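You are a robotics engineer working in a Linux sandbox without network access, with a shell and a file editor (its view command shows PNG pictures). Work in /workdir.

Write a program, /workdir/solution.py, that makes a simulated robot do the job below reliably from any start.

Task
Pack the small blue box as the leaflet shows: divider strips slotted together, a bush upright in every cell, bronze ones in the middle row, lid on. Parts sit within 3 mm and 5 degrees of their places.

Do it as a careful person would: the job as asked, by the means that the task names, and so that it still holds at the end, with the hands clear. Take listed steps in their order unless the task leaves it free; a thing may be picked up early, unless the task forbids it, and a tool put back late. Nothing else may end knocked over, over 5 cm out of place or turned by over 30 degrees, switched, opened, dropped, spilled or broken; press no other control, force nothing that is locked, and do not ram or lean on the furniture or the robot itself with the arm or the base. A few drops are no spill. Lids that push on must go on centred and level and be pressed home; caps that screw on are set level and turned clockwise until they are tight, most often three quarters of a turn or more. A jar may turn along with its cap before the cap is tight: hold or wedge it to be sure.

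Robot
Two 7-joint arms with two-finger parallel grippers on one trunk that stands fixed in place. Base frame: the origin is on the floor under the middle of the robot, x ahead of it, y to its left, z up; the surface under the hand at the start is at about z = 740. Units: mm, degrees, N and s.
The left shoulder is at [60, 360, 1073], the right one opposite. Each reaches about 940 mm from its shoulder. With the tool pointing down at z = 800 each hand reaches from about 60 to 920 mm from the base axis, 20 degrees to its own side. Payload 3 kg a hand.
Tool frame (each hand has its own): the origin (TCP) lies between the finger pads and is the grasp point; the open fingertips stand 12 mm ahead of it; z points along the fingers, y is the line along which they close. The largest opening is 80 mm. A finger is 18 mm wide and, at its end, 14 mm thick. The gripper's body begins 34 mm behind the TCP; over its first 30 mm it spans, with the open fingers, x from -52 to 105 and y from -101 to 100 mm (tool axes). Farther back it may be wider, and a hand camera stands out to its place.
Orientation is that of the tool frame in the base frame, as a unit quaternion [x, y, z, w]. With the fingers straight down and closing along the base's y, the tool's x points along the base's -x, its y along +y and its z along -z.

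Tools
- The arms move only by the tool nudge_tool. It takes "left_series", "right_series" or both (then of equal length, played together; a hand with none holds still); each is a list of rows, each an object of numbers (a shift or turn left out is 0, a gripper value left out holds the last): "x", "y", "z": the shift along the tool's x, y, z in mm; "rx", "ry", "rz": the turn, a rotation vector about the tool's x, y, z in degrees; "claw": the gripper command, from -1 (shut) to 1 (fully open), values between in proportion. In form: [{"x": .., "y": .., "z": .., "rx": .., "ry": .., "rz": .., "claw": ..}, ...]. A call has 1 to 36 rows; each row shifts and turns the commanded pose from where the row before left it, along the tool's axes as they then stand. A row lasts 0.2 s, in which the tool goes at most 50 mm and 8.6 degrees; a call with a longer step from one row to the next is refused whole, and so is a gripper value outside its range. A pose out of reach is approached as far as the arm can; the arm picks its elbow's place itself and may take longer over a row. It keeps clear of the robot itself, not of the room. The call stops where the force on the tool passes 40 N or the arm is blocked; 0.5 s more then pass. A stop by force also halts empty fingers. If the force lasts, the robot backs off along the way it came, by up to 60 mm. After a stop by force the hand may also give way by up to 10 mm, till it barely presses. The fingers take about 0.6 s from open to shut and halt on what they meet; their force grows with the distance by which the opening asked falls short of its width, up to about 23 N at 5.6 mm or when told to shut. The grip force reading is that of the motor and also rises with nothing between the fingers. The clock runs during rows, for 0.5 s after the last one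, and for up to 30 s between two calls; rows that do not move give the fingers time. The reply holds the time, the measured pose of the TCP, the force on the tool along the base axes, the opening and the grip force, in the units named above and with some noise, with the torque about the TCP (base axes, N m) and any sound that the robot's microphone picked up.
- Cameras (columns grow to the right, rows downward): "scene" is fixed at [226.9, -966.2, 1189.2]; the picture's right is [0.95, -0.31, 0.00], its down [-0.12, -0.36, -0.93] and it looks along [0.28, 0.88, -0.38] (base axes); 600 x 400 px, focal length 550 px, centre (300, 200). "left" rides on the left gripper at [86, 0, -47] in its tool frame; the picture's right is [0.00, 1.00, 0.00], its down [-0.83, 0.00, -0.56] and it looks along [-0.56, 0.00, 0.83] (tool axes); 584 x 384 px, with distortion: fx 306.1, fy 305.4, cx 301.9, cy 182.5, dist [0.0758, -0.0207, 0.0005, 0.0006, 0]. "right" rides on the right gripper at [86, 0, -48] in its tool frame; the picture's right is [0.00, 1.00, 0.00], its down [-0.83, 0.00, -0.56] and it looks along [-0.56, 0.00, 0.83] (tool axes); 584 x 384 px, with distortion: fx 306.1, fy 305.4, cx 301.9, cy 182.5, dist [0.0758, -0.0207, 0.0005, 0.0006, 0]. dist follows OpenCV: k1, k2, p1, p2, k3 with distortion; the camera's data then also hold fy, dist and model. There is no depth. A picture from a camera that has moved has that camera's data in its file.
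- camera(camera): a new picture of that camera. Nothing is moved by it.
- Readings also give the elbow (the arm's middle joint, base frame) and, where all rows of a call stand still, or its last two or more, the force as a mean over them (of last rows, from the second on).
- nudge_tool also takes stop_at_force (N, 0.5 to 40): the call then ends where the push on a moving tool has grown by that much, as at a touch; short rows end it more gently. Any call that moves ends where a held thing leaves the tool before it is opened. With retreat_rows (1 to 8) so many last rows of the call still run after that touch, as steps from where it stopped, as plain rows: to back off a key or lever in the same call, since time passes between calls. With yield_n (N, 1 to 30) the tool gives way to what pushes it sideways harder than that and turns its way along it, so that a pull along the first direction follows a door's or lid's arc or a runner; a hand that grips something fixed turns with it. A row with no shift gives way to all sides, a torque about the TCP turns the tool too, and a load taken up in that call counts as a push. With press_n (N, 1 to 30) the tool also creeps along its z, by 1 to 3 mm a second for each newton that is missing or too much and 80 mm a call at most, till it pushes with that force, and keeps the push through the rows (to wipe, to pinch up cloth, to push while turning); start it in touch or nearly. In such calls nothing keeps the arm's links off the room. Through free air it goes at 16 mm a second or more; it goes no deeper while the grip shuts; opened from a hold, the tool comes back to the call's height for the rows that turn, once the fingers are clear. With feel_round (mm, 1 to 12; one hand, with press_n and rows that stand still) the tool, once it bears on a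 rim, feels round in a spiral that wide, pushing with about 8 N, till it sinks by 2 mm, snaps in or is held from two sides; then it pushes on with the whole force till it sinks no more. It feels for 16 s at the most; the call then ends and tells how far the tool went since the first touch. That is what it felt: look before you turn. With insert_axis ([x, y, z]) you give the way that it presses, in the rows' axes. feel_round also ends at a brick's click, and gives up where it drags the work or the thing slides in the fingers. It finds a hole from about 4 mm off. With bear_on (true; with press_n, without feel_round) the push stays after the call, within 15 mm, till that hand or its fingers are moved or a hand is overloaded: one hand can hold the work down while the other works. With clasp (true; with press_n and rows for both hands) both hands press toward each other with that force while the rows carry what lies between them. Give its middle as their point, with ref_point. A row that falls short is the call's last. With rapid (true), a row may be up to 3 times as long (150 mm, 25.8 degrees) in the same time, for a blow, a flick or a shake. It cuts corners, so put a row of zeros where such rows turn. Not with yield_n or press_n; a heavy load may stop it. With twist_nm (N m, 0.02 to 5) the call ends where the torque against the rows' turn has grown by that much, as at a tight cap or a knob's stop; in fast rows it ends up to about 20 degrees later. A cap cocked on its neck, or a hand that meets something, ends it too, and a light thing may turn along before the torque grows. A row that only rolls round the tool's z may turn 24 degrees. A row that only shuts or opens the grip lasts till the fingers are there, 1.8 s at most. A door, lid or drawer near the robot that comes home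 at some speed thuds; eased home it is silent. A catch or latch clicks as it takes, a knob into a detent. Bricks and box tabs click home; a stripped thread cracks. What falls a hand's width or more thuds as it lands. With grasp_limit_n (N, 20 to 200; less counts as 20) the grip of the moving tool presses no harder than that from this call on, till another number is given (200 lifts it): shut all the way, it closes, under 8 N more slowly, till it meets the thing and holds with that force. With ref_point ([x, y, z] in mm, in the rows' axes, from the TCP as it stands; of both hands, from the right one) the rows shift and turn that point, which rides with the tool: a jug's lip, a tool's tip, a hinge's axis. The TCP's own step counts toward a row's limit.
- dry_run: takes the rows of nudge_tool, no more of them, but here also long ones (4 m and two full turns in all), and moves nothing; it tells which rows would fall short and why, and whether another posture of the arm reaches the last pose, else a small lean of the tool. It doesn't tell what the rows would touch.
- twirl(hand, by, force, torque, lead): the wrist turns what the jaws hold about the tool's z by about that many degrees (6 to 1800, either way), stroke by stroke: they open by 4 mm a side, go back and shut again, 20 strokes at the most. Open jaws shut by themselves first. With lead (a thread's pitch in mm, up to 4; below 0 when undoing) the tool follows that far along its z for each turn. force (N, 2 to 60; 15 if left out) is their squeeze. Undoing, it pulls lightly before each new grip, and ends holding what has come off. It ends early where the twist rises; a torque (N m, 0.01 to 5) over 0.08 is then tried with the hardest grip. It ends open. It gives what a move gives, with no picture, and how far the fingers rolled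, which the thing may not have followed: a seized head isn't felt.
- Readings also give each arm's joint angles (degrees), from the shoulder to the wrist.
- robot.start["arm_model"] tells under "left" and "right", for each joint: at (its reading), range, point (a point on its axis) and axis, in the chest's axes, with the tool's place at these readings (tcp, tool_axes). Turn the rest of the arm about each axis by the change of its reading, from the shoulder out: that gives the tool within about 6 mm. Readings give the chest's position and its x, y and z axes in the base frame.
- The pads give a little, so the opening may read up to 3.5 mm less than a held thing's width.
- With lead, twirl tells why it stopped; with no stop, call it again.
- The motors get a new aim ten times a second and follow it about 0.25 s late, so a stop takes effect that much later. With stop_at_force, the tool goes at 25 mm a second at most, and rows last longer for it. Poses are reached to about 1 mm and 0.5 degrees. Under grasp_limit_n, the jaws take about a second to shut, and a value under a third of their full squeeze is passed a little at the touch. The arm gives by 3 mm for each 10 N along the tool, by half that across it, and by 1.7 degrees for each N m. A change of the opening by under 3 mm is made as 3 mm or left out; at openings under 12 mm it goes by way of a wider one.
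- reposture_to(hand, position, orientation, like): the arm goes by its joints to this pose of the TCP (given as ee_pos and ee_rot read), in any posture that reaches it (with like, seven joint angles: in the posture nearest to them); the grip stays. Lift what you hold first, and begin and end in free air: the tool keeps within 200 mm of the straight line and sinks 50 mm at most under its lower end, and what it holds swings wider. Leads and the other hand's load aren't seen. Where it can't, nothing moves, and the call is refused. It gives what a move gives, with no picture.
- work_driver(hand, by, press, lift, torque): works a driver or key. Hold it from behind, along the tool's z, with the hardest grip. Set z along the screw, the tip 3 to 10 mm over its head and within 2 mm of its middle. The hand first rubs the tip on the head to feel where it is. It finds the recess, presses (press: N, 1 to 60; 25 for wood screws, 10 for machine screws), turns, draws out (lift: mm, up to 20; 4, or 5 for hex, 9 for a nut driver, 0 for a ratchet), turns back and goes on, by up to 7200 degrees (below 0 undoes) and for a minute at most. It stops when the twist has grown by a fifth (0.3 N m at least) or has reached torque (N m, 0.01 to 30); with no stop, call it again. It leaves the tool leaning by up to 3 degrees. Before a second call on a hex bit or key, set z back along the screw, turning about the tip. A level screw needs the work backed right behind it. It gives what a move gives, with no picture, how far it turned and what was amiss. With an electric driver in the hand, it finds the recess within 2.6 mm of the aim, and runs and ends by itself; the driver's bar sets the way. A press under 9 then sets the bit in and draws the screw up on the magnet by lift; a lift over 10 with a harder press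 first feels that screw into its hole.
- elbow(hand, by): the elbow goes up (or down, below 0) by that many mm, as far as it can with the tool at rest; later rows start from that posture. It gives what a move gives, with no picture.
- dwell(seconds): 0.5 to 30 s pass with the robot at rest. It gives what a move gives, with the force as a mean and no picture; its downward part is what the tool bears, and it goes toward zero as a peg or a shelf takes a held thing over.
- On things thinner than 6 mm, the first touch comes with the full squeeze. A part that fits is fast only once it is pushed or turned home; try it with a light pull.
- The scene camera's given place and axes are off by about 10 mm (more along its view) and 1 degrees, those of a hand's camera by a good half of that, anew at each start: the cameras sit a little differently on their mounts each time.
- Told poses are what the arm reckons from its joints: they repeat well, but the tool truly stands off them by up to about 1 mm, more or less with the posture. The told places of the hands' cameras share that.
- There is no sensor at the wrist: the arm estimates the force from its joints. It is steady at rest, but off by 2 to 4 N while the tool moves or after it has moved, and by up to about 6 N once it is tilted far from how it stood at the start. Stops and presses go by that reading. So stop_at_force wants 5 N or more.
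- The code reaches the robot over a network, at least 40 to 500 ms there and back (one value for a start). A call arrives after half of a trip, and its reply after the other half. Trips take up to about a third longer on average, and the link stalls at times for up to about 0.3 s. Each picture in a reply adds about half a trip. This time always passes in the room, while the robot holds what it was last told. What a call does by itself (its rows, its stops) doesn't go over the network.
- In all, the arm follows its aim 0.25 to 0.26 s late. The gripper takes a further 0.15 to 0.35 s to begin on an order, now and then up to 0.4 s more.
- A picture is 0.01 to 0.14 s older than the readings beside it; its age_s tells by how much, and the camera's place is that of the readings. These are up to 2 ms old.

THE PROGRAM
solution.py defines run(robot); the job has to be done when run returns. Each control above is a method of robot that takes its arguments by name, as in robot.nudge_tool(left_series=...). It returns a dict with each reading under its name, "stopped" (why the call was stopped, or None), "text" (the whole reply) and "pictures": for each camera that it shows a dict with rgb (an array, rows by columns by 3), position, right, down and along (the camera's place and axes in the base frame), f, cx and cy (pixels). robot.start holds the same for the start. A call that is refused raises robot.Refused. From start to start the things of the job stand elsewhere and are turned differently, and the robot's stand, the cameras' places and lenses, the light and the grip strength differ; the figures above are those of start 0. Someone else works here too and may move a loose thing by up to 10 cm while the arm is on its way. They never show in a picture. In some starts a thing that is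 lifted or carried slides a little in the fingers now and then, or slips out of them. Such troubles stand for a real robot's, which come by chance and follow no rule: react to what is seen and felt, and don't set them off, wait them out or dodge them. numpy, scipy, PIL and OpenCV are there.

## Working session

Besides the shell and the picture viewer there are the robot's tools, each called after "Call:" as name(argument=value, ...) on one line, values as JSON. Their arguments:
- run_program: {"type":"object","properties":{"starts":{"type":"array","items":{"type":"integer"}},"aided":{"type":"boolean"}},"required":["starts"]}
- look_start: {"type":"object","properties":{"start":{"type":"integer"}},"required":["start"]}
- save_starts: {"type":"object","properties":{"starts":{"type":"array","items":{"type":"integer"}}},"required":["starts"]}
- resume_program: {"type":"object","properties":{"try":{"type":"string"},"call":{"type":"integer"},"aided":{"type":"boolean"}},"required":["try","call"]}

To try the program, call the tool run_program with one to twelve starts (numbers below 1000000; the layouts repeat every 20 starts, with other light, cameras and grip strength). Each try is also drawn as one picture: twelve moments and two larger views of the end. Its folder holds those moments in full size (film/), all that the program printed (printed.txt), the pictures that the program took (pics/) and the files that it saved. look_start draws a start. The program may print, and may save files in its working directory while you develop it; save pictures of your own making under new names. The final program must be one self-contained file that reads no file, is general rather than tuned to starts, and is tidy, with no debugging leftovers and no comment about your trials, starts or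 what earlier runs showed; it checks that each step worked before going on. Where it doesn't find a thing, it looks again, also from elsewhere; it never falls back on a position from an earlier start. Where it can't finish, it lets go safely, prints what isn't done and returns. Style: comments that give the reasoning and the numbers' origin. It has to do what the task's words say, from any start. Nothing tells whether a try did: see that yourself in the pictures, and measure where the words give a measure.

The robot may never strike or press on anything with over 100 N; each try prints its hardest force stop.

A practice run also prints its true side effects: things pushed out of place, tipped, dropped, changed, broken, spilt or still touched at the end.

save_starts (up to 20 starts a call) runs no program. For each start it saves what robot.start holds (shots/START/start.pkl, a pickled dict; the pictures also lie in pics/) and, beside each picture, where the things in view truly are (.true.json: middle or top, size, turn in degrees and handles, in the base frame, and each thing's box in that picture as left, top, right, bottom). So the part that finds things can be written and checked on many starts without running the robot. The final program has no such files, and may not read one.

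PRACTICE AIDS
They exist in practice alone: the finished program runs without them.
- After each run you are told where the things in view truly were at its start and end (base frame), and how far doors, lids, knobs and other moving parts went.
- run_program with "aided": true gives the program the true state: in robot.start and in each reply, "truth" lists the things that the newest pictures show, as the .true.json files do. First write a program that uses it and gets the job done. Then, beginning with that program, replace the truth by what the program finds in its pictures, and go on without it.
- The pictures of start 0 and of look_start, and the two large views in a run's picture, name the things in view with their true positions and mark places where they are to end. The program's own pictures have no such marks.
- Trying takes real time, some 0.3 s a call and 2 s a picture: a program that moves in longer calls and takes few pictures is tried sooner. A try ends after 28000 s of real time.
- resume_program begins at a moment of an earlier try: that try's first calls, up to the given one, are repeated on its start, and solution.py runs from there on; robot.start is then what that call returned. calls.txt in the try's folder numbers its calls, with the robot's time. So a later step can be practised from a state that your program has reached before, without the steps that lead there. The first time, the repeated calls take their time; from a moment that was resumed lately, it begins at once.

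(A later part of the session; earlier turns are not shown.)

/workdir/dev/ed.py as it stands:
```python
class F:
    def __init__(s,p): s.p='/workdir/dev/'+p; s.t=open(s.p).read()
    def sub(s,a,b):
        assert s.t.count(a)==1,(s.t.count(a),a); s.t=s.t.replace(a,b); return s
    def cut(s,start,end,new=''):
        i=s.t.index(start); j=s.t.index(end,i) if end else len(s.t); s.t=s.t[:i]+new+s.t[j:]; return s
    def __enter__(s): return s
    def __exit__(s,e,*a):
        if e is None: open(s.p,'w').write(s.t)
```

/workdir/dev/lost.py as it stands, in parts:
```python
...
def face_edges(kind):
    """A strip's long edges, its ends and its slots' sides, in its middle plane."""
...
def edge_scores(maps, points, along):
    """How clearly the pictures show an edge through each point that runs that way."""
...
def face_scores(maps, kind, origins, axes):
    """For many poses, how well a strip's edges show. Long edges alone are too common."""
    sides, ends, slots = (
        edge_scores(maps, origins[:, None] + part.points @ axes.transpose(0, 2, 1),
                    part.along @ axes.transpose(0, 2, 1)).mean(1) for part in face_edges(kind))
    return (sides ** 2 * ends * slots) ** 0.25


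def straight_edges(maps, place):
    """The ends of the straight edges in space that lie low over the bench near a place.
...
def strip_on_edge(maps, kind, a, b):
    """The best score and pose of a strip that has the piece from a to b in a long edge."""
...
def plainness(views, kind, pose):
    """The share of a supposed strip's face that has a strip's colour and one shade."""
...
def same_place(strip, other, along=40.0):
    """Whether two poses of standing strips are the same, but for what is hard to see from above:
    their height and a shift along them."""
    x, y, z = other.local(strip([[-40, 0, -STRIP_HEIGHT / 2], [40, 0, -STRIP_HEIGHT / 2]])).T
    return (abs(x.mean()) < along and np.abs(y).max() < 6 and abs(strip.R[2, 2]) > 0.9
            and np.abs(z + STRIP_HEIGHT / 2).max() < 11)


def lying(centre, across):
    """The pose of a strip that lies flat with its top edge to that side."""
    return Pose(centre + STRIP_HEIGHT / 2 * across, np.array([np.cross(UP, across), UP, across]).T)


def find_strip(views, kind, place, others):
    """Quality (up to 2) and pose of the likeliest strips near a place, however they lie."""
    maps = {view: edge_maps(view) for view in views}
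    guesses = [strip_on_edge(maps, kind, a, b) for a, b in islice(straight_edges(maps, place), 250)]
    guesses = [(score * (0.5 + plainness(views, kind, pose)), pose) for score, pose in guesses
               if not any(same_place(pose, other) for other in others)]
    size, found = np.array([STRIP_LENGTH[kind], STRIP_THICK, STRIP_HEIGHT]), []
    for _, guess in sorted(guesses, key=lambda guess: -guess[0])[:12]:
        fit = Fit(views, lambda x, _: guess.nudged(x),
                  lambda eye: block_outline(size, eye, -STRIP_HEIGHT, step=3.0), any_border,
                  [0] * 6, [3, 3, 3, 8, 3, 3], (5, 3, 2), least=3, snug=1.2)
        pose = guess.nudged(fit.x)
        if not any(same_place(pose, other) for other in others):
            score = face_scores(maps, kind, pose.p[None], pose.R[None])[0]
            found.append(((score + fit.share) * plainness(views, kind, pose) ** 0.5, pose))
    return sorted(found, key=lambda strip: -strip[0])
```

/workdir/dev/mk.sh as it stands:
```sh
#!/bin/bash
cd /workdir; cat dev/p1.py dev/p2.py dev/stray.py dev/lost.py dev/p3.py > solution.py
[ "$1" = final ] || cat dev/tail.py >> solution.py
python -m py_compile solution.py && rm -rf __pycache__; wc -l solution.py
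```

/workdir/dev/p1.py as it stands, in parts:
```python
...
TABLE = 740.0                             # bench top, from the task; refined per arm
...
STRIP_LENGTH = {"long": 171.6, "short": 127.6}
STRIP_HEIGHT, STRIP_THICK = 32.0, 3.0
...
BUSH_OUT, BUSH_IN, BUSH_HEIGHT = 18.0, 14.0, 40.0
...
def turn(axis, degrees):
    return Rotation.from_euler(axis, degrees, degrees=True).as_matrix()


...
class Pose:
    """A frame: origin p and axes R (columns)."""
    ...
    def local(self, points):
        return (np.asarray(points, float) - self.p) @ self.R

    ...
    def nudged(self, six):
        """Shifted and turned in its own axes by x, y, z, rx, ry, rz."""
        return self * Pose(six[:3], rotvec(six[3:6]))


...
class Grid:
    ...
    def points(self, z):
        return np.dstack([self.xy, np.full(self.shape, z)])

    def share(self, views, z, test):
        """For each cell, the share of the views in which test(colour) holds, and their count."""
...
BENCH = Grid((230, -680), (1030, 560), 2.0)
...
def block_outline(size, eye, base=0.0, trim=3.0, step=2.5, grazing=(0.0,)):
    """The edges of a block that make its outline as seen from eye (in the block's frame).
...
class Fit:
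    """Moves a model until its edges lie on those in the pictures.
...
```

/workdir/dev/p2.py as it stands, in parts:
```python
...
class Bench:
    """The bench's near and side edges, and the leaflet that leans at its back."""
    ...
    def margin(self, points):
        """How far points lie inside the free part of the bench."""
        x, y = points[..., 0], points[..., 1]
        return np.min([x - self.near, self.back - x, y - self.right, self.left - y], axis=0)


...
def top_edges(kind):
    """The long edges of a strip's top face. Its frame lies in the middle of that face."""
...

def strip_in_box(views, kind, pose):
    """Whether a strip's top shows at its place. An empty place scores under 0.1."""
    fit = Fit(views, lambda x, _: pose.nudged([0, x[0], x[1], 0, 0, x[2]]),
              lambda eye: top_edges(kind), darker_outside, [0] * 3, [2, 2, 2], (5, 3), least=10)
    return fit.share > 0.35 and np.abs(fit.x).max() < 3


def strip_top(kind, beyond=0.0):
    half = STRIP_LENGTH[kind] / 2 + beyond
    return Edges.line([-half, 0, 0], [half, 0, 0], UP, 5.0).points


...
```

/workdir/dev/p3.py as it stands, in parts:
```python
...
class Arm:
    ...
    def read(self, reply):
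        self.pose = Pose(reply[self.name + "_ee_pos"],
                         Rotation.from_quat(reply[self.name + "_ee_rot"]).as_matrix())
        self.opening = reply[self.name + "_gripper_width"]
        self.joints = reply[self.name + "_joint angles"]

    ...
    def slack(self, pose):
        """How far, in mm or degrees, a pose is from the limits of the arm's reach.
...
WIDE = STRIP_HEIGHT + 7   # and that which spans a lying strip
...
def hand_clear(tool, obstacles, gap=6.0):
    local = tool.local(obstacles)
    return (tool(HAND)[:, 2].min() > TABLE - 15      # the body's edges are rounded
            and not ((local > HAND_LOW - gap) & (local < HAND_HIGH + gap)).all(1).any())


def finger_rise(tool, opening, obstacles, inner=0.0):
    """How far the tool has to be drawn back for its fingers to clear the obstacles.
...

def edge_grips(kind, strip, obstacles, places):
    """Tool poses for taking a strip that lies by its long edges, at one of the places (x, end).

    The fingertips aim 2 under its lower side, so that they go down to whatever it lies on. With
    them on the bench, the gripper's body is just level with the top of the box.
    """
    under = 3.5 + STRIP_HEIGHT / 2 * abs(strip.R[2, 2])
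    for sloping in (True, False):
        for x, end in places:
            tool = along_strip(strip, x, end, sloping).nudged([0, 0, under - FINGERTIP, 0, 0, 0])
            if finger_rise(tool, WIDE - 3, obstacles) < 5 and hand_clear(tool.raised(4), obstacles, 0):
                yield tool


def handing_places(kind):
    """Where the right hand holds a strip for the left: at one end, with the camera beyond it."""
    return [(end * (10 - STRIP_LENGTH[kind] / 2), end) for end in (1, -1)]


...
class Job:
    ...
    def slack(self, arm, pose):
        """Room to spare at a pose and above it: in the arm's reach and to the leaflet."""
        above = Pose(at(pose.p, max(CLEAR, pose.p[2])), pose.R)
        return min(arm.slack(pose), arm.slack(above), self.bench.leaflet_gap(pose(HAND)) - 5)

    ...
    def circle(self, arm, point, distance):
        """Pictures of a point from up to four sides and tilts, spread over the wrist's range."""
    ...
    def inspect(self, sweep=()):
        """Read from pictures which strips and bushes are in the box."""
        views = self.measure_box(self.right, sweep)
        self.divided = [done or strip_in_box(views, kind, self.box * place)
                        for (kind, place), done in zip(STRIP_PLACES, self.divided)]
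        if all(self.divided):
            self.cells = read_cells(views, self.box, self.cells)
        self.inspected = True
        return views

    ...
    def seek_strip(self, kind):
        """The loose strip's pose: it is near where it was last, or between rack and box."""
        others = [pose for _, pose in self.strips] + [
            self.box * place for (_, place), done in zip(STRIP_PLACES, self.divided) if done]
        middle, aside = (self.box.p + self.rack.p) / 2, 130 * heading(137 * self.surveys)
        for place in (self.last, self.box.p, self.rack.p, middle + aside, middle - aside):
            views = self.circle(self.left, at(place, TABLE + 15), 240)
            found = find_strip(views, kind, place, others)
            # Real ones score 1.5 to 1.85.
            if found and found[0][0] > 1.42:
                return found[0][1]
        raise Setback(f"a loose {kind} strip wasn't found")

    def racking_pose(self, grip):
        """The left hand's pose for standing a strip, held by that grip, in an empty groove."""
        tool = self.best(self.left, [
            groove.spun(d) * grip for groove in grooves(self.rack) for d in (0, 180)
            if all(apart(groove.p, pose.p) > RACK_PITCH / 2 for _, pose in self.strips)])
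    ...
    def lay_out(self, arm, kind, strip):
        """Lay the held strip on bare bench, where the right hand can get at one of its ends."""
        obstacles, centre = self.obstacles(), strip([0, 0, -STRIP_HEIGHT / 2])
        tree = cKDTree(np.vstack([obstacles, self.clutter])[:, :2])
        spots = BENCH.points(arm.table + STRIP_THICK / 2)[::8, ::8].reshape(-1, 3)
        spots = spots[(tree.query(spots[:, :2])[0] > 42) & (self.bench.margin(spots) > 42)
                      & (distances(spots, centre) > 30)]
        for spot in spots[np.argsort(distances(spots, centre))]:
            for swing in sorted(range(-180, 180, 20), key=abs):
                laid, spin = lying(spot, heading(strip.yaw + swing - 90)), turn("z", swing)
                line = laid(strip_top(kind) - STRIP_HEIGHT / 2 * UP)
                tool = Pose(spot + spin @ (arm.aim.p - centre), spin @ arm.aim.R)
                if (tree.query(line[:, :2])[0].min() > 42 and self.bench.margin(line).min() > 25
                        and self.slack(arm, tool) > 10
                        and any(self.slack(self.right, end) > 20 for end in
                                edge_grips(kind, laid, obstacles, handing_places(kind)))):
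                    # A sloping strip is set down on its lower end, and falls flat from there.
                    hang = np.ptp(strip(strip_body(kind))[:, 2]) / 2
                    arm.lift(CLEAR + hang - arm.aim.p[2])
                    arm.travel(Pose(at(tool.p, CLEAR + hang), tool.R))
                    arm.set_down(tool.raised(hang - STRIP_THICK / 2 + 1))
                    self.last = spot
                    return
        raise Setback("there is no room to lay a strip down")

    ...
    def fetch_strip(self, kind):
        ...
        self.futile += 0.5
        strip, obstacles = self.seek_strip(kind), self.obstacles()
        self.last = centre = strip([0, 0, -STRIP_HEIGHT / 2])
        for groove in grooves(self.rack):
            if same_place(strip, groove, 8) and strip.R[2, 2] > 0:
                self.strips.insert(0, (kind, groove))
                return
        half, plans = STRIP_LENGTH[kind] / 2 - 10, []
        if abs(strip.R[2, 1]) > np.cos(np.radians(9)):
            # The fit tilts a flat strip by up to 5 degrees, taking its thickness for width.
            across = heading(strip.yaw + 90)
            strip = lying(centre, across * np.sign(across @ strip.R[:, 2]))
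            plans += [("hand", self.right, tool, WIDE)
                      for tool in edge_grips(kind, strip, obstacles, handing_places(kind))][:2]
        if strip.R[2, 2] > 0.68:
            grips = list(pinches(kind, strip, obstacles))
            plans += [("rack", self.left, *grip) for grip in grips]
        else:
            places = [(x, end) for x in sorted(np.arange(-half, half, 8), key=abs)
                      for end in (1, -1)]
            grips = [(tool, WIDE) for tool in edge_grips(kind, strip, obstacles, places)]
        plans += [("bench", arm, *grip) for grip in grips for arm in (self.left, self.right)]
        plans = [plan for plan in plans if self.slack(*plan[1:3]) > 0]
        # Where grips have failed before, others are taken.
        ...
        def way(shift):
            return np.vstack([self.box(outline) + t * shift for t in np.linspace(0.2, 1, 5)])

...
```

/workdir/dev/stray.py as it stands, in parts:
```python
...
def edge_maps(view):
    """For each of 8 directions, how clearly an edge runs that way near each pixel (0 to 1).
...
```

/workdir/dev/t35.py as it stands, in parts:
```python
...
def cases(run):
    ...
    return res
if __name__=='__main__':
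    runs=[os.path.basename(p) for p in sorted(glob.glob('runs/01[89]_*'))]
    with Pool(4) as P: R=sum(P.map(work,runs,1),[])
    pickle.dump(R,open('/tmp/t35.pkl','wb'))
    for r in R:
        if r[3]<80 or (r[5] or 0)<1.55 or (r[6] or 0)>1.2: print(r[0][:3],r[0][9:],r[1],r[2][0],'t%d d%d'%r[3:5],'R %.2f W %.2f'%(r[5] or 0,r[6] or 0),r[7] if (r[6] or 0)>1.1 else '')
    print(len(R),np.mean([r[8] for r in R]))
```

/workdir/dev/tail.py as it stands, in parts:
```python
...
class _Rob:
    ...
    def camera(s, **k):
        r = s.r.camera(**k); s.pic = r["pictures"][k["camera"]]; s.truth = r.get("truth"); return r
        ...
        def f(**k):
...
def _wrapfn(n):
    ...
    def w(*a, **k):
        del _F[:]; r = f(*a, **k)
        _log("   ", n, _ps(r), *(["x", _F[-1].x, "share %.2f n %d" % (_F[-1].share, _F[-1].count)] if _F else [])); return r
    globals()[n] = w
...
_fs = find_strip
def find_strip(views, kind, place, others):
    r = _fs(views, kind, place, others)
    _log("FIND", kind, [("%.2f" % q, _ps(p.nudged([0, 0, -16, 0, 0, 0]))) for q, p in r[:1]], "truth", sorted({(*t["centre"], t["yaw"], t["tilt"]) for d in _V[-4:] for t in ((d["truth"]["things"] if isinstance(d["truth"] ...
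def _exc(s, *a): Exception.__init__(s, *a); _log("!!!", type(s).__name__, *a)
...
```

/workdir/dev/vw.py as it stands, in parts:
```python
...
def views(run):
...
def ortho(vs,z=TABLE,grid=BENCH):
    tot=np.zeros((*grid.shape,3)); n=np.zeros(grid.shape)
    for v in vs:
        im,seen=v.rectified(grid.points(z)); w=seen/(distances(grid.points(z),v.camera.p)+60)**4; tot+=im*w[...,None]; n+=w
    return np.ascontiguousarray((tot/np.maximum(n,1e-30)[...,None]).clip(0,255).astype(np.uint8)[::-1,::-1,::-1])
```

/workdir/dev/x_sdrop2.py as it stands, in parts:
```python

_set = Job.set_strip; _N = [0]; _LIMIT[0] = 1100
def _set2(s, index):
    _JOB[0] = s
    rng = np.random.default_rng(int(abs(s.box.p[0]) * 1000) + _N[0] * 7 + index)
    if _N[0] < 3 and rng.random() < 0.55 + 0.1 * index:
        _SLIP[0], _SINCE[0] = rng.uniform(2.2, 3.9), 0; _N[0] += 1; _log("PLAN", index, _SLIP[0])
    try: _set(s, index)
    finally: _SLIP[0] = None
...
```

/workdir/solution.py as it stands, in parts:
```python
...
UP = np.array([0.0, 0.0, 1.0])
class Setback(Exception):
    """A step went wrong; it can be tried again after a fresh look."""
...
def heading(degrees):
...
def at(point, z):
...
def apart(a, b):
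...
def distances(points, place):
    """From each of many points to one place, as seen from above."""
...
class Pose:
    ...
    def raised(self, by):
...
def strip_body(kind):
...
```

```bash
cd /workdir; cat > dev/t36.py <<'E'
exec(open('dev/t35.py').read().split("if __name__=='__main__':\n    runs")[0])
for run,ids in (('019_start51',(40,77,81,85,89)),('019_start52',(44,81,89,93)),('019_start54',(40,44,48)),('019_start53',(40,77))):
  for run,last,kind,vs,me,others,bench in cases(run):
    if last not in ids: continue
    place=np.mean([v.camera.p+v.camera.R[:,2]*220 for v in vs],0)
    maps={v:edge_maps(v) for v in vs}; size=np.array([STRIP_LENGTH[kind],3,32])
    best=None
    for sg in (1,-1):
        R=turn('z',me['yaw'])@turn('y',sg*me['tilt']); g=Pose(np.array(me['centre'])+16*R[:,2],R)
        fit=Fit(vs,lambda x,_:g.nudged(x),lambda eye:block_outline(size,eye,-32,step=3.0),any_border,[0]*6,[3,3,3,8,3,3],(5,3,2),least=3,snug=1.2)
        if best is None or fit.share>best[0].share: best=fit,g.nudged(fit.x)
    fit,p=best
    parts=[edge_scores(maps,p(e.points),e.along@p.R.T).mean() for e in face_edges(kind)]
    top=Fit(vs,lambda x,_:p.nudged([0,x[0],x[1],0,0,x[2]]),lambda eye:top_edges(kind),darker_outside,[0]*3,[2,2,2],(5,3),least=10)
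    print(run[9:],last,'share %.2f'%fit.share,'parts',np.array(parts),'plain %.2f'%plainness(vs,kind,p),'top %.2f'%top.share,'graz',np.array([abs(p.local(v.camera.p)[1])/np.linalg.norm(p.local(v.camera.p)) for v in vs]))
E
python dev/t36.py
```

```text
51 40 share 0.83 parts [0.89 0.8  0.71] plain 0.86 top 1.00 graz [0.52 0.15 0.07 0.01]
51 77 share 0.75 parts [0.91 0.81 0.79] plain 0.60 top 0.99 graz [0.6  0.06 0.01 0.06]
51 81 share 0.74 parts [0.72 0.63 0.68] plain 0.50 top 0.94 graz [0.69 0.37 0.01 0.06]
51 85 share 0.90 parts [0.69 0.71 0.62] plain 1.00 top 0.98 graz [0.16 0.54 0.58 0.64]
51 89 share 0.85 parts [0.62 0.65 0.67] plain 1.00 top 0.99 graz [0.13 0.63 0.62 0.61]
52 44 share 0.87 parts [0.93 0.8  0.84] plain 0.75 top 1.00 graz [0.53 0.04 0.17 0.34]
52 81 share 0.84 parts [0.88 0.69 0.8 ] plain 0.12 top 0.97 graz [0.54 0.19 0.1  0.37]
52 89 share 0.90 parts [0.74 0.67 0.68] plain 0.18 top 0.91 graz [0.13 0.25 0.4  0.6 ]
52 93 share 0.77 parts [0.63 0.59 0.61] plain 0.03 top 1.00 graz [0.1  0.35 0.59 0.74]
54 40 share 0.94 parts [0.85 0.8  0.74] plain 0.42 top 0.98 graz [0.51 0.21 0.04 0.01]
54 44 share 0.89 parts [0.63 0.57 0.6 ] plain 0.81 top 0.99 graz [0.53 0.04 0.03 0.01]
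54 48 share 0.90 parts [0.84 0.76 0.83] plain 0.93 top 0.97 graz [0.16 0.47 0.32 0.24]
53 40 share 0.91 parts [0.87 0.81 0.82] plain 0.75 top 1.00 graz [0.52 0.14 0.12 0.33]
53 77 share 0.95 parts [0.89 0.78 0.82] plain 0.76 top 0.95 graz [0.34 0.55 0.13 0.61]
```

```bash
cd /workdir; python - <<'E'
exec(open('/workdir/dev/ed.py').read())
with F('p2.py') as f:
    f.cut('def strip_in_box(', 'def strip_top(', '''def top_share(views, kind, pose):
    """How much of a standing strip's light top face shows at a pose; under 0.1 if none is there."""
    fit = Fit(views, lambda x, _: pose.nudged([0, x[0], x[1], 0, 0, x[2]]),
              lambda eye: top_edges(kind), darker_outside, [0] * 3, [2, 2, 2], (5, 3), least=10)
    return fit.share * (np.abs(fit.x).max() < 3)


''')
with F('lost.py') as f:
    f.cut('def find_strip(', None, '''def find_strip(views, kind, place, others, bench):
    """Quality (up to 2) and pose of the likeliest strips near a place, however they lie.

    A face on edge mirrors the bench and isn't plain, so a standing strip is told by its top.
    """
    def new(pose):
        return bench.margin(pose.p) > 0 and not any(same_place(pose, other) for other in others)

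    maps = {view: edge_maps(view) for view in views}
    guesses = [strip_on_edge(maps, kind, a, b) for a, b in islice(straight_edges(maps, place), 250)]
    guesses = [(score * (0.5 + max(plainness(views, kind, pose), 0.6 * pose.R[2, 2])), pose)
               for score, pose in guesses if new(pose)]
    size, found = np.array([STRIP_LENGTH[kind], STRIP_THICK, STRIP_HEIGHT]), []
    for _, guess in sorted(guesses, key=lambda guess: -guess[0])[:12]:
        fit = Fit(views, lambda x, _: guess.nudged(x),
                  lambda eye: block_outline(size, eye, -STRIP_HEIGHT, step=3.0), any_border,
                  [0] * 6, [3, 3, 3, 8, 3, 3], (5, 3, 2), least=3, snug=1.2)
        pose = guess.nudged(fit.x)
        if new(pose):
            score = face_scores(maps, kind, pose.p[None], pose.R[None])[0]
            top = top_share(views, kind, pose) if pose.R[2, 2] > 0.8 else 0
            found.append(((score + fit.share) * max(plainness(views, kind, pose) ** 0.5, top), pose))
    return sorted(found, key=lambda strip: -strip[0])
''')
with F('p3.py') as f:
    f.sub('done or strip_in_box(views, kind, self.box * place)','done or top_share(views, kind, self.box * place) > 0.35')
    f.sub('find_strip(views, kind, place, others)','find_strip(views, kind, place, others, self.bench)')
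with F('tail.py') as f:
    f.sub('def find_strip(views, kind, place, others):\n    r = _fs(views, kind, place, others)','def find_strip(views, kind, place, others, bench):\n    r = _fs(views, kind, place, others, bench)')
E
sed -i "s/with Pool(4)/with Pool(2)/; s/if r\[3\]<80 or (r\[5\] or 0)<1.55 or (r\[6\] or 0)>1.2:/if (r[5] and r[5]<1.6) or (r[6] or 0)>1.2 or (not r[5] and r[0][:3]=='019'):/" dev/t35.py
OMP_NUM_THREADS=1 timeout 570 python dev/t35.py
```

```text
018 51 148 s t90 d51 R 1.65 W 1.20 ([577, -18, 757], 93)
018 52 56 l t22 d237 R 0.00 W 1.38 ([496, 275, 763], 229)
018 52 60 l t22 d49 R 0.00 W 1.24 ([560, -22, 749], 104)
018 53 84 l t90 d114 R 0.00 W 1.21 ([558, 203, 765], 125)
018 53 88 l t90 d163 R 0.00 W 1.24 ([746, 23, 768], 379)
018 54 85 l t90 d15 R 1.76 W 1.43 ([588, 159, 750], 9)
018 54 89 l t90 d10 R 1.83 W 1.39 ([601, 153, 750], 9)
018 55 58 l t27 d71 R 1.50 W 1.29 ([662, 67, 766], 11)
018 55 70 l t27 d212 R 0.00 W 1.32 ([630, 239, 765], 174)
018 57 56 l t90 d206 R 0.00 W 1.33 ([532, 345, 764], 212)
018 57 121 l t90 d182 R 0.00 W 1.26 ([492, 328, 761], 192)
018 58 73 l t18 d166 R 0.00 W 1.21 ([868, 163, 756], 209)
018 58 126 s t82 d53 R 1.76 W 1.24 ([698, 229, 759], 148)
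018 58 158 s t90 d22 R 1.68 W 1.53 ([704, -7, 760], 138)
019 51 40 l t0 d33 R 1.67 W 1.45 ([620, 61, 762], 7)
019 51 77 l t0 d45 R 1.58 W 0.00 
019 51 81 l t0 d120 R 1.34 W 0.17 
019 51 85 l t0 d170 R 1.32 W 1.16 ([627, 212, 764], 171)
019 51 89 l t0 d145 R 1.49 W 1.25 ([544, 222, 762], 195)
019 52 85 l t6 d172 R 0.00 W 1.02 
019 52 89 l t6 d140 R 1.23 W 0.85 
019 52 93 l t6 d133 R 1.42 W 1.06 
019 52 97 l t6 d129 R 1.44 W 0.97 
019 54 44 l t0 d162 R 1.51 W 1.21 ([580, 184, 770], 24)
019 54 145 l t88 d7 R 1.76 W 1.20 ([579, 31, 773], 7)
019 56 154 l t93 d61 R 1.83 W 1.25 ([637, 9, 771], 171)
019 59 148 l t90 d373 R 0.00 W 1.14 ([650, 75, 759], 440)
019 59 152 l t90 d437 R 0.00 W 1.29 ([791, 49, 754], 479)
019 59 172 l t90 d415 R 0.00 W 1.24 ([645, 82, 755], 444)
019 59 176 l t90 d438 R 0.00 W 1.30 ([640, 78, 768], 440)
019 59 180 l t90 d600 R 0.00 W 0.87 
78 4.5479290179717236
```

```bash
cd /workdir; cat dev/rebuild.py; cat > dev/t37.py <<'E'
exec(open('dev/rebuild.py').read())
ims=[]
for run,i in (('019_start54',145),('019_start59',140)):
    V=views(run); sw=[v for v in V[:i] if v.who.startswith('sweep')][-12:]
    im=ortho(sw); bare,_=BENCH.share(sw,TABLE+BUSH_OUT,is_bench)
    cl=BENCH.points(TABLE)[::4,::4][gaussian_filter(bare,3)[::4,::4]<0.7]
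    for p in cl: cv2.circle(im,(im.shape[1]-1-int((p[1]+680)/2),im.shape[0]-1-int((p[0]-230)/2)),1,(0,0,255),-1)
    b=Bench(V[:12]); print(b.near,b.back,b.left,b.right); ims.append(im)
cv2.imwrite('/tmp/a.png',np.hstack(ims))
E
python dev/t37.py
```

```text
# offline: rebuild a Job's knowledge from a run's saved pictures
exec(open('dev/vw.py').read())
class FakeRobot:
    start=pickle.load(open('shots/0/start.pkl','rb'))
def job_at(V,i):
    """i: index of the first picture of a sweep"""
    job=Job(FakeRobot); sw=V[i:i+12]; assert all(v.who.startswith('sweep') for v in sw)
    job.bench=Bench(V[:12]); job.box=spot_box(V[:12],job.bench); job.take_stock(V[:12]); job.strips=[]
    job.box=fit_box(V[i+12:i+16],spot_box(sw,job.bench)); job.divided=[True]*5
    job.cells=read_cells(V[i+12:i+16],job.box,job.cells); job.take_stock(sw); job.right.aim=tool_pose([580,-300,900],0)
    return job,sw,V[i+12:i+16]
456.0 883.0 558.0 -674.0
358.0 803.0 558.0 -590.0
```

View /tmp/a.png

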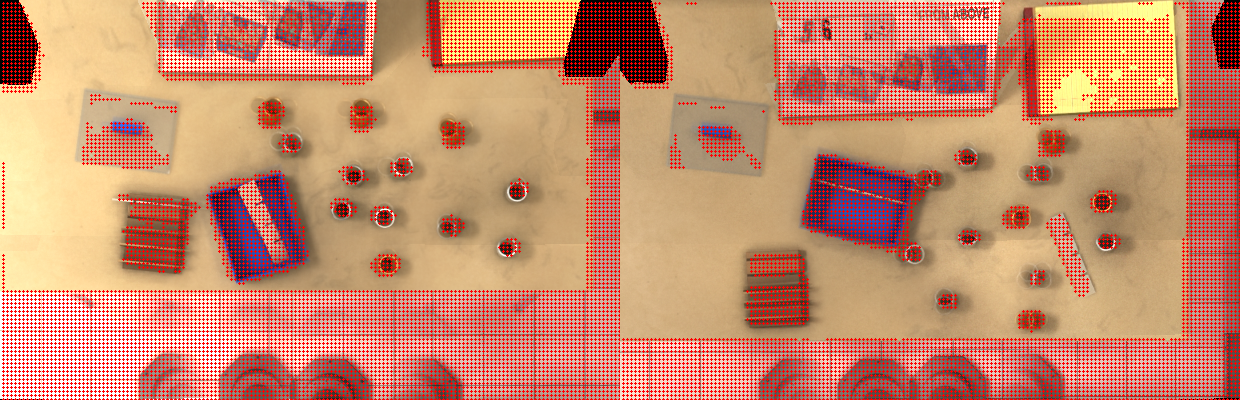

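```bash
cd /workdir; python - <<'E'
exec(open('/workdir/dev/ed.py').read())
with F('lost.py') as f:
    f.sub('''    """Quality (up to 2) and pose of the likeliest strips near a place, however they lie.
''','''    """Quality (up to 2) and pose of the likeliest strip near a place, however it lies.
''')
    f.sub('''    return sorted(found, key=lambda strip: -strip[0])
''','''    return max(found, key=lambda strip: strip[0], default=(0.0, None))
''')
    f.cut('def lying(','def find_strip(','''def lying(centre, along):
    """The pose of a strip that lies on its face and runs that way."""
    across = np.cross(along, UP) / np.linalg.norm(along[:2])
    return Pose(centre + STRIP_HEIGHT / 2 * across,
                np.array([along, np.cross(across, along), across]).T)


''')
with F('tail.py') as f:
    f.sub('for q, p in r[:1]]','for q, p in [r] if p]')
with F('p3.py') as f:
    f.cut('''        for place in (self.last, self.box.p''','''        raise Setback(f"a loose {kind}''','''        for place in (self.last, self.box.p, self.rack.p, middle + aside, middle - aside):
            for _ in range(2):
                arm = self.left if place[1] > -60 else self.right
                views = self.circle(arm, at(place, TABLE + 15), 240)
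                quality, strip = find_strip(views, kind, place, others, self.bench)
                # In full view, real ones score 1.5 to 1.85; chance likenesses stay under 1.4.
                if quality > 1.42:
                    return strip
                if quality < 1.15 or apart(strip.p, place) < 60:
                    break
                place = strip.p
''')
    f.cut('''        spots = spots[(tree.query(spots[:, :2])[0] > 42)''','''                    # A sloping strip is set''','''        spots = spots[(tree.query(spots[:, :2])[0] > 26) & (self.bench.margin(spots) > 26)
                      & (distances(spots, centre) > 30)]
        for spot in spots[np.argsort(distances(spots, centre))]:
            for swing in sorted(range(-180, 180, 20), key=abs):
                laid, spin = lying(spot, heading(strip.yaw + swing)), turn("z", swing)
                line = laid(strip_top(kind) - STRIP_HEIGHT / 2 * UP)
                tool = Pose(spot + spin @ (arm.aim.p - centre), spin @ arm.aim.R)
                if (tree.query(line[:, :2])[0].min() > 26 and self.bench.margin(line).min() > 22
                        and self.slack(arm, tool) > 10 and hand_clear(tool.raised(hang), obstacles, 0)
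                        and finger_rise(tool, WIDE + 6, obstacles) < 5
                        and any(self.slack(self.right, end) > 20 for end in
                                edge_grips(kind, laid, obstacles, handing_places(kind), 6))):
''')
    f.sub('''                    # A sloping strip is set down on its lower end, and falls flat from there.
                    hang = np.ptp(strip(strip_body(kind))[:, 2]) / 2
''','')
    f.sub('''        tree = cKDTree(np.vstack([obstacles, self.clutter])[:, :2])
        spots = BENCH.points(arm.table + STRIP''','''        # A sloping strip is set down on its lower end, and falls flat from there.
        hang = np.ptp(strip(strip_body(kind))[:, 2]) / 2
        tree = cKDTree(np.vstack([obstacles, self.clutter])[:, :2])
        spots = BENCH.points(arm.table + STRIP''')
    f.sub('hand_clear(tool.raised(hang), obstacles, 0)','hand_clear(tool.raised(hang + 2), obstacles, 0)')
    f.sub('def edge_grips(kind, strip, obstacles, places):','def edge_grips(kind, strip, obstacles, places, spare=-3.0):')
    f.sub('finger_rise(tool, WIDE - 3, obstacles)','finger_rise(tool, WIDE + spare, obstacles)')
    f.cut('''        if abs(strip.R[2, 1]) > np.cos(np.radians(9)):''','''        if strip.R[2, 2] > 0.68:
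            grips''','''        if abs(strip.R[2, 2]) < np.sin(np.radians(9)):
            # The fit rolls a flat strip by up to 5 degrees, taking its thickness for width.
            strip = lying(centre, strip.R[:, 0] * np.sign(strip.R[2, 1]))
            if abs(strip.R[2, 0]) < 0.03:
                plans += [("hand", self.right, tool, WIDE)
                          for tool in edge_grips(kind, strip, obstacles, handing_places(kind))][:2]
''')
E
python - <<'E'
exec(open('/workdir/dev/vw.py').read().replace("open('dev/","open('/workdir/dev/").replace("'dev')","'/workdir/dev')"))
for r in (90,-90):
    p=Pose([0,0,0],Rotation.from_euler('ZYX',[30,-8,r],degrees=True).as_matrix()); q=lying(np.zeros(3),p.R[:,0]*np.sign(p.R[2,1])); print(p.R[:,2],q.R[:,2],np.linalg.det(q.R))
E
dev/mk.sh; cat dev/x_slip.py dev/x_sdrop2.py >> solution.py
```

```text
[ 0.5  -0.87  0.  ] [ 0.5  -0.87  0.  ] 0.9999999999999994
[-0.5   0.87  0.  ] [-0.5   0.87  0.  ] 0.9999999999999993
2277 solution.py
```

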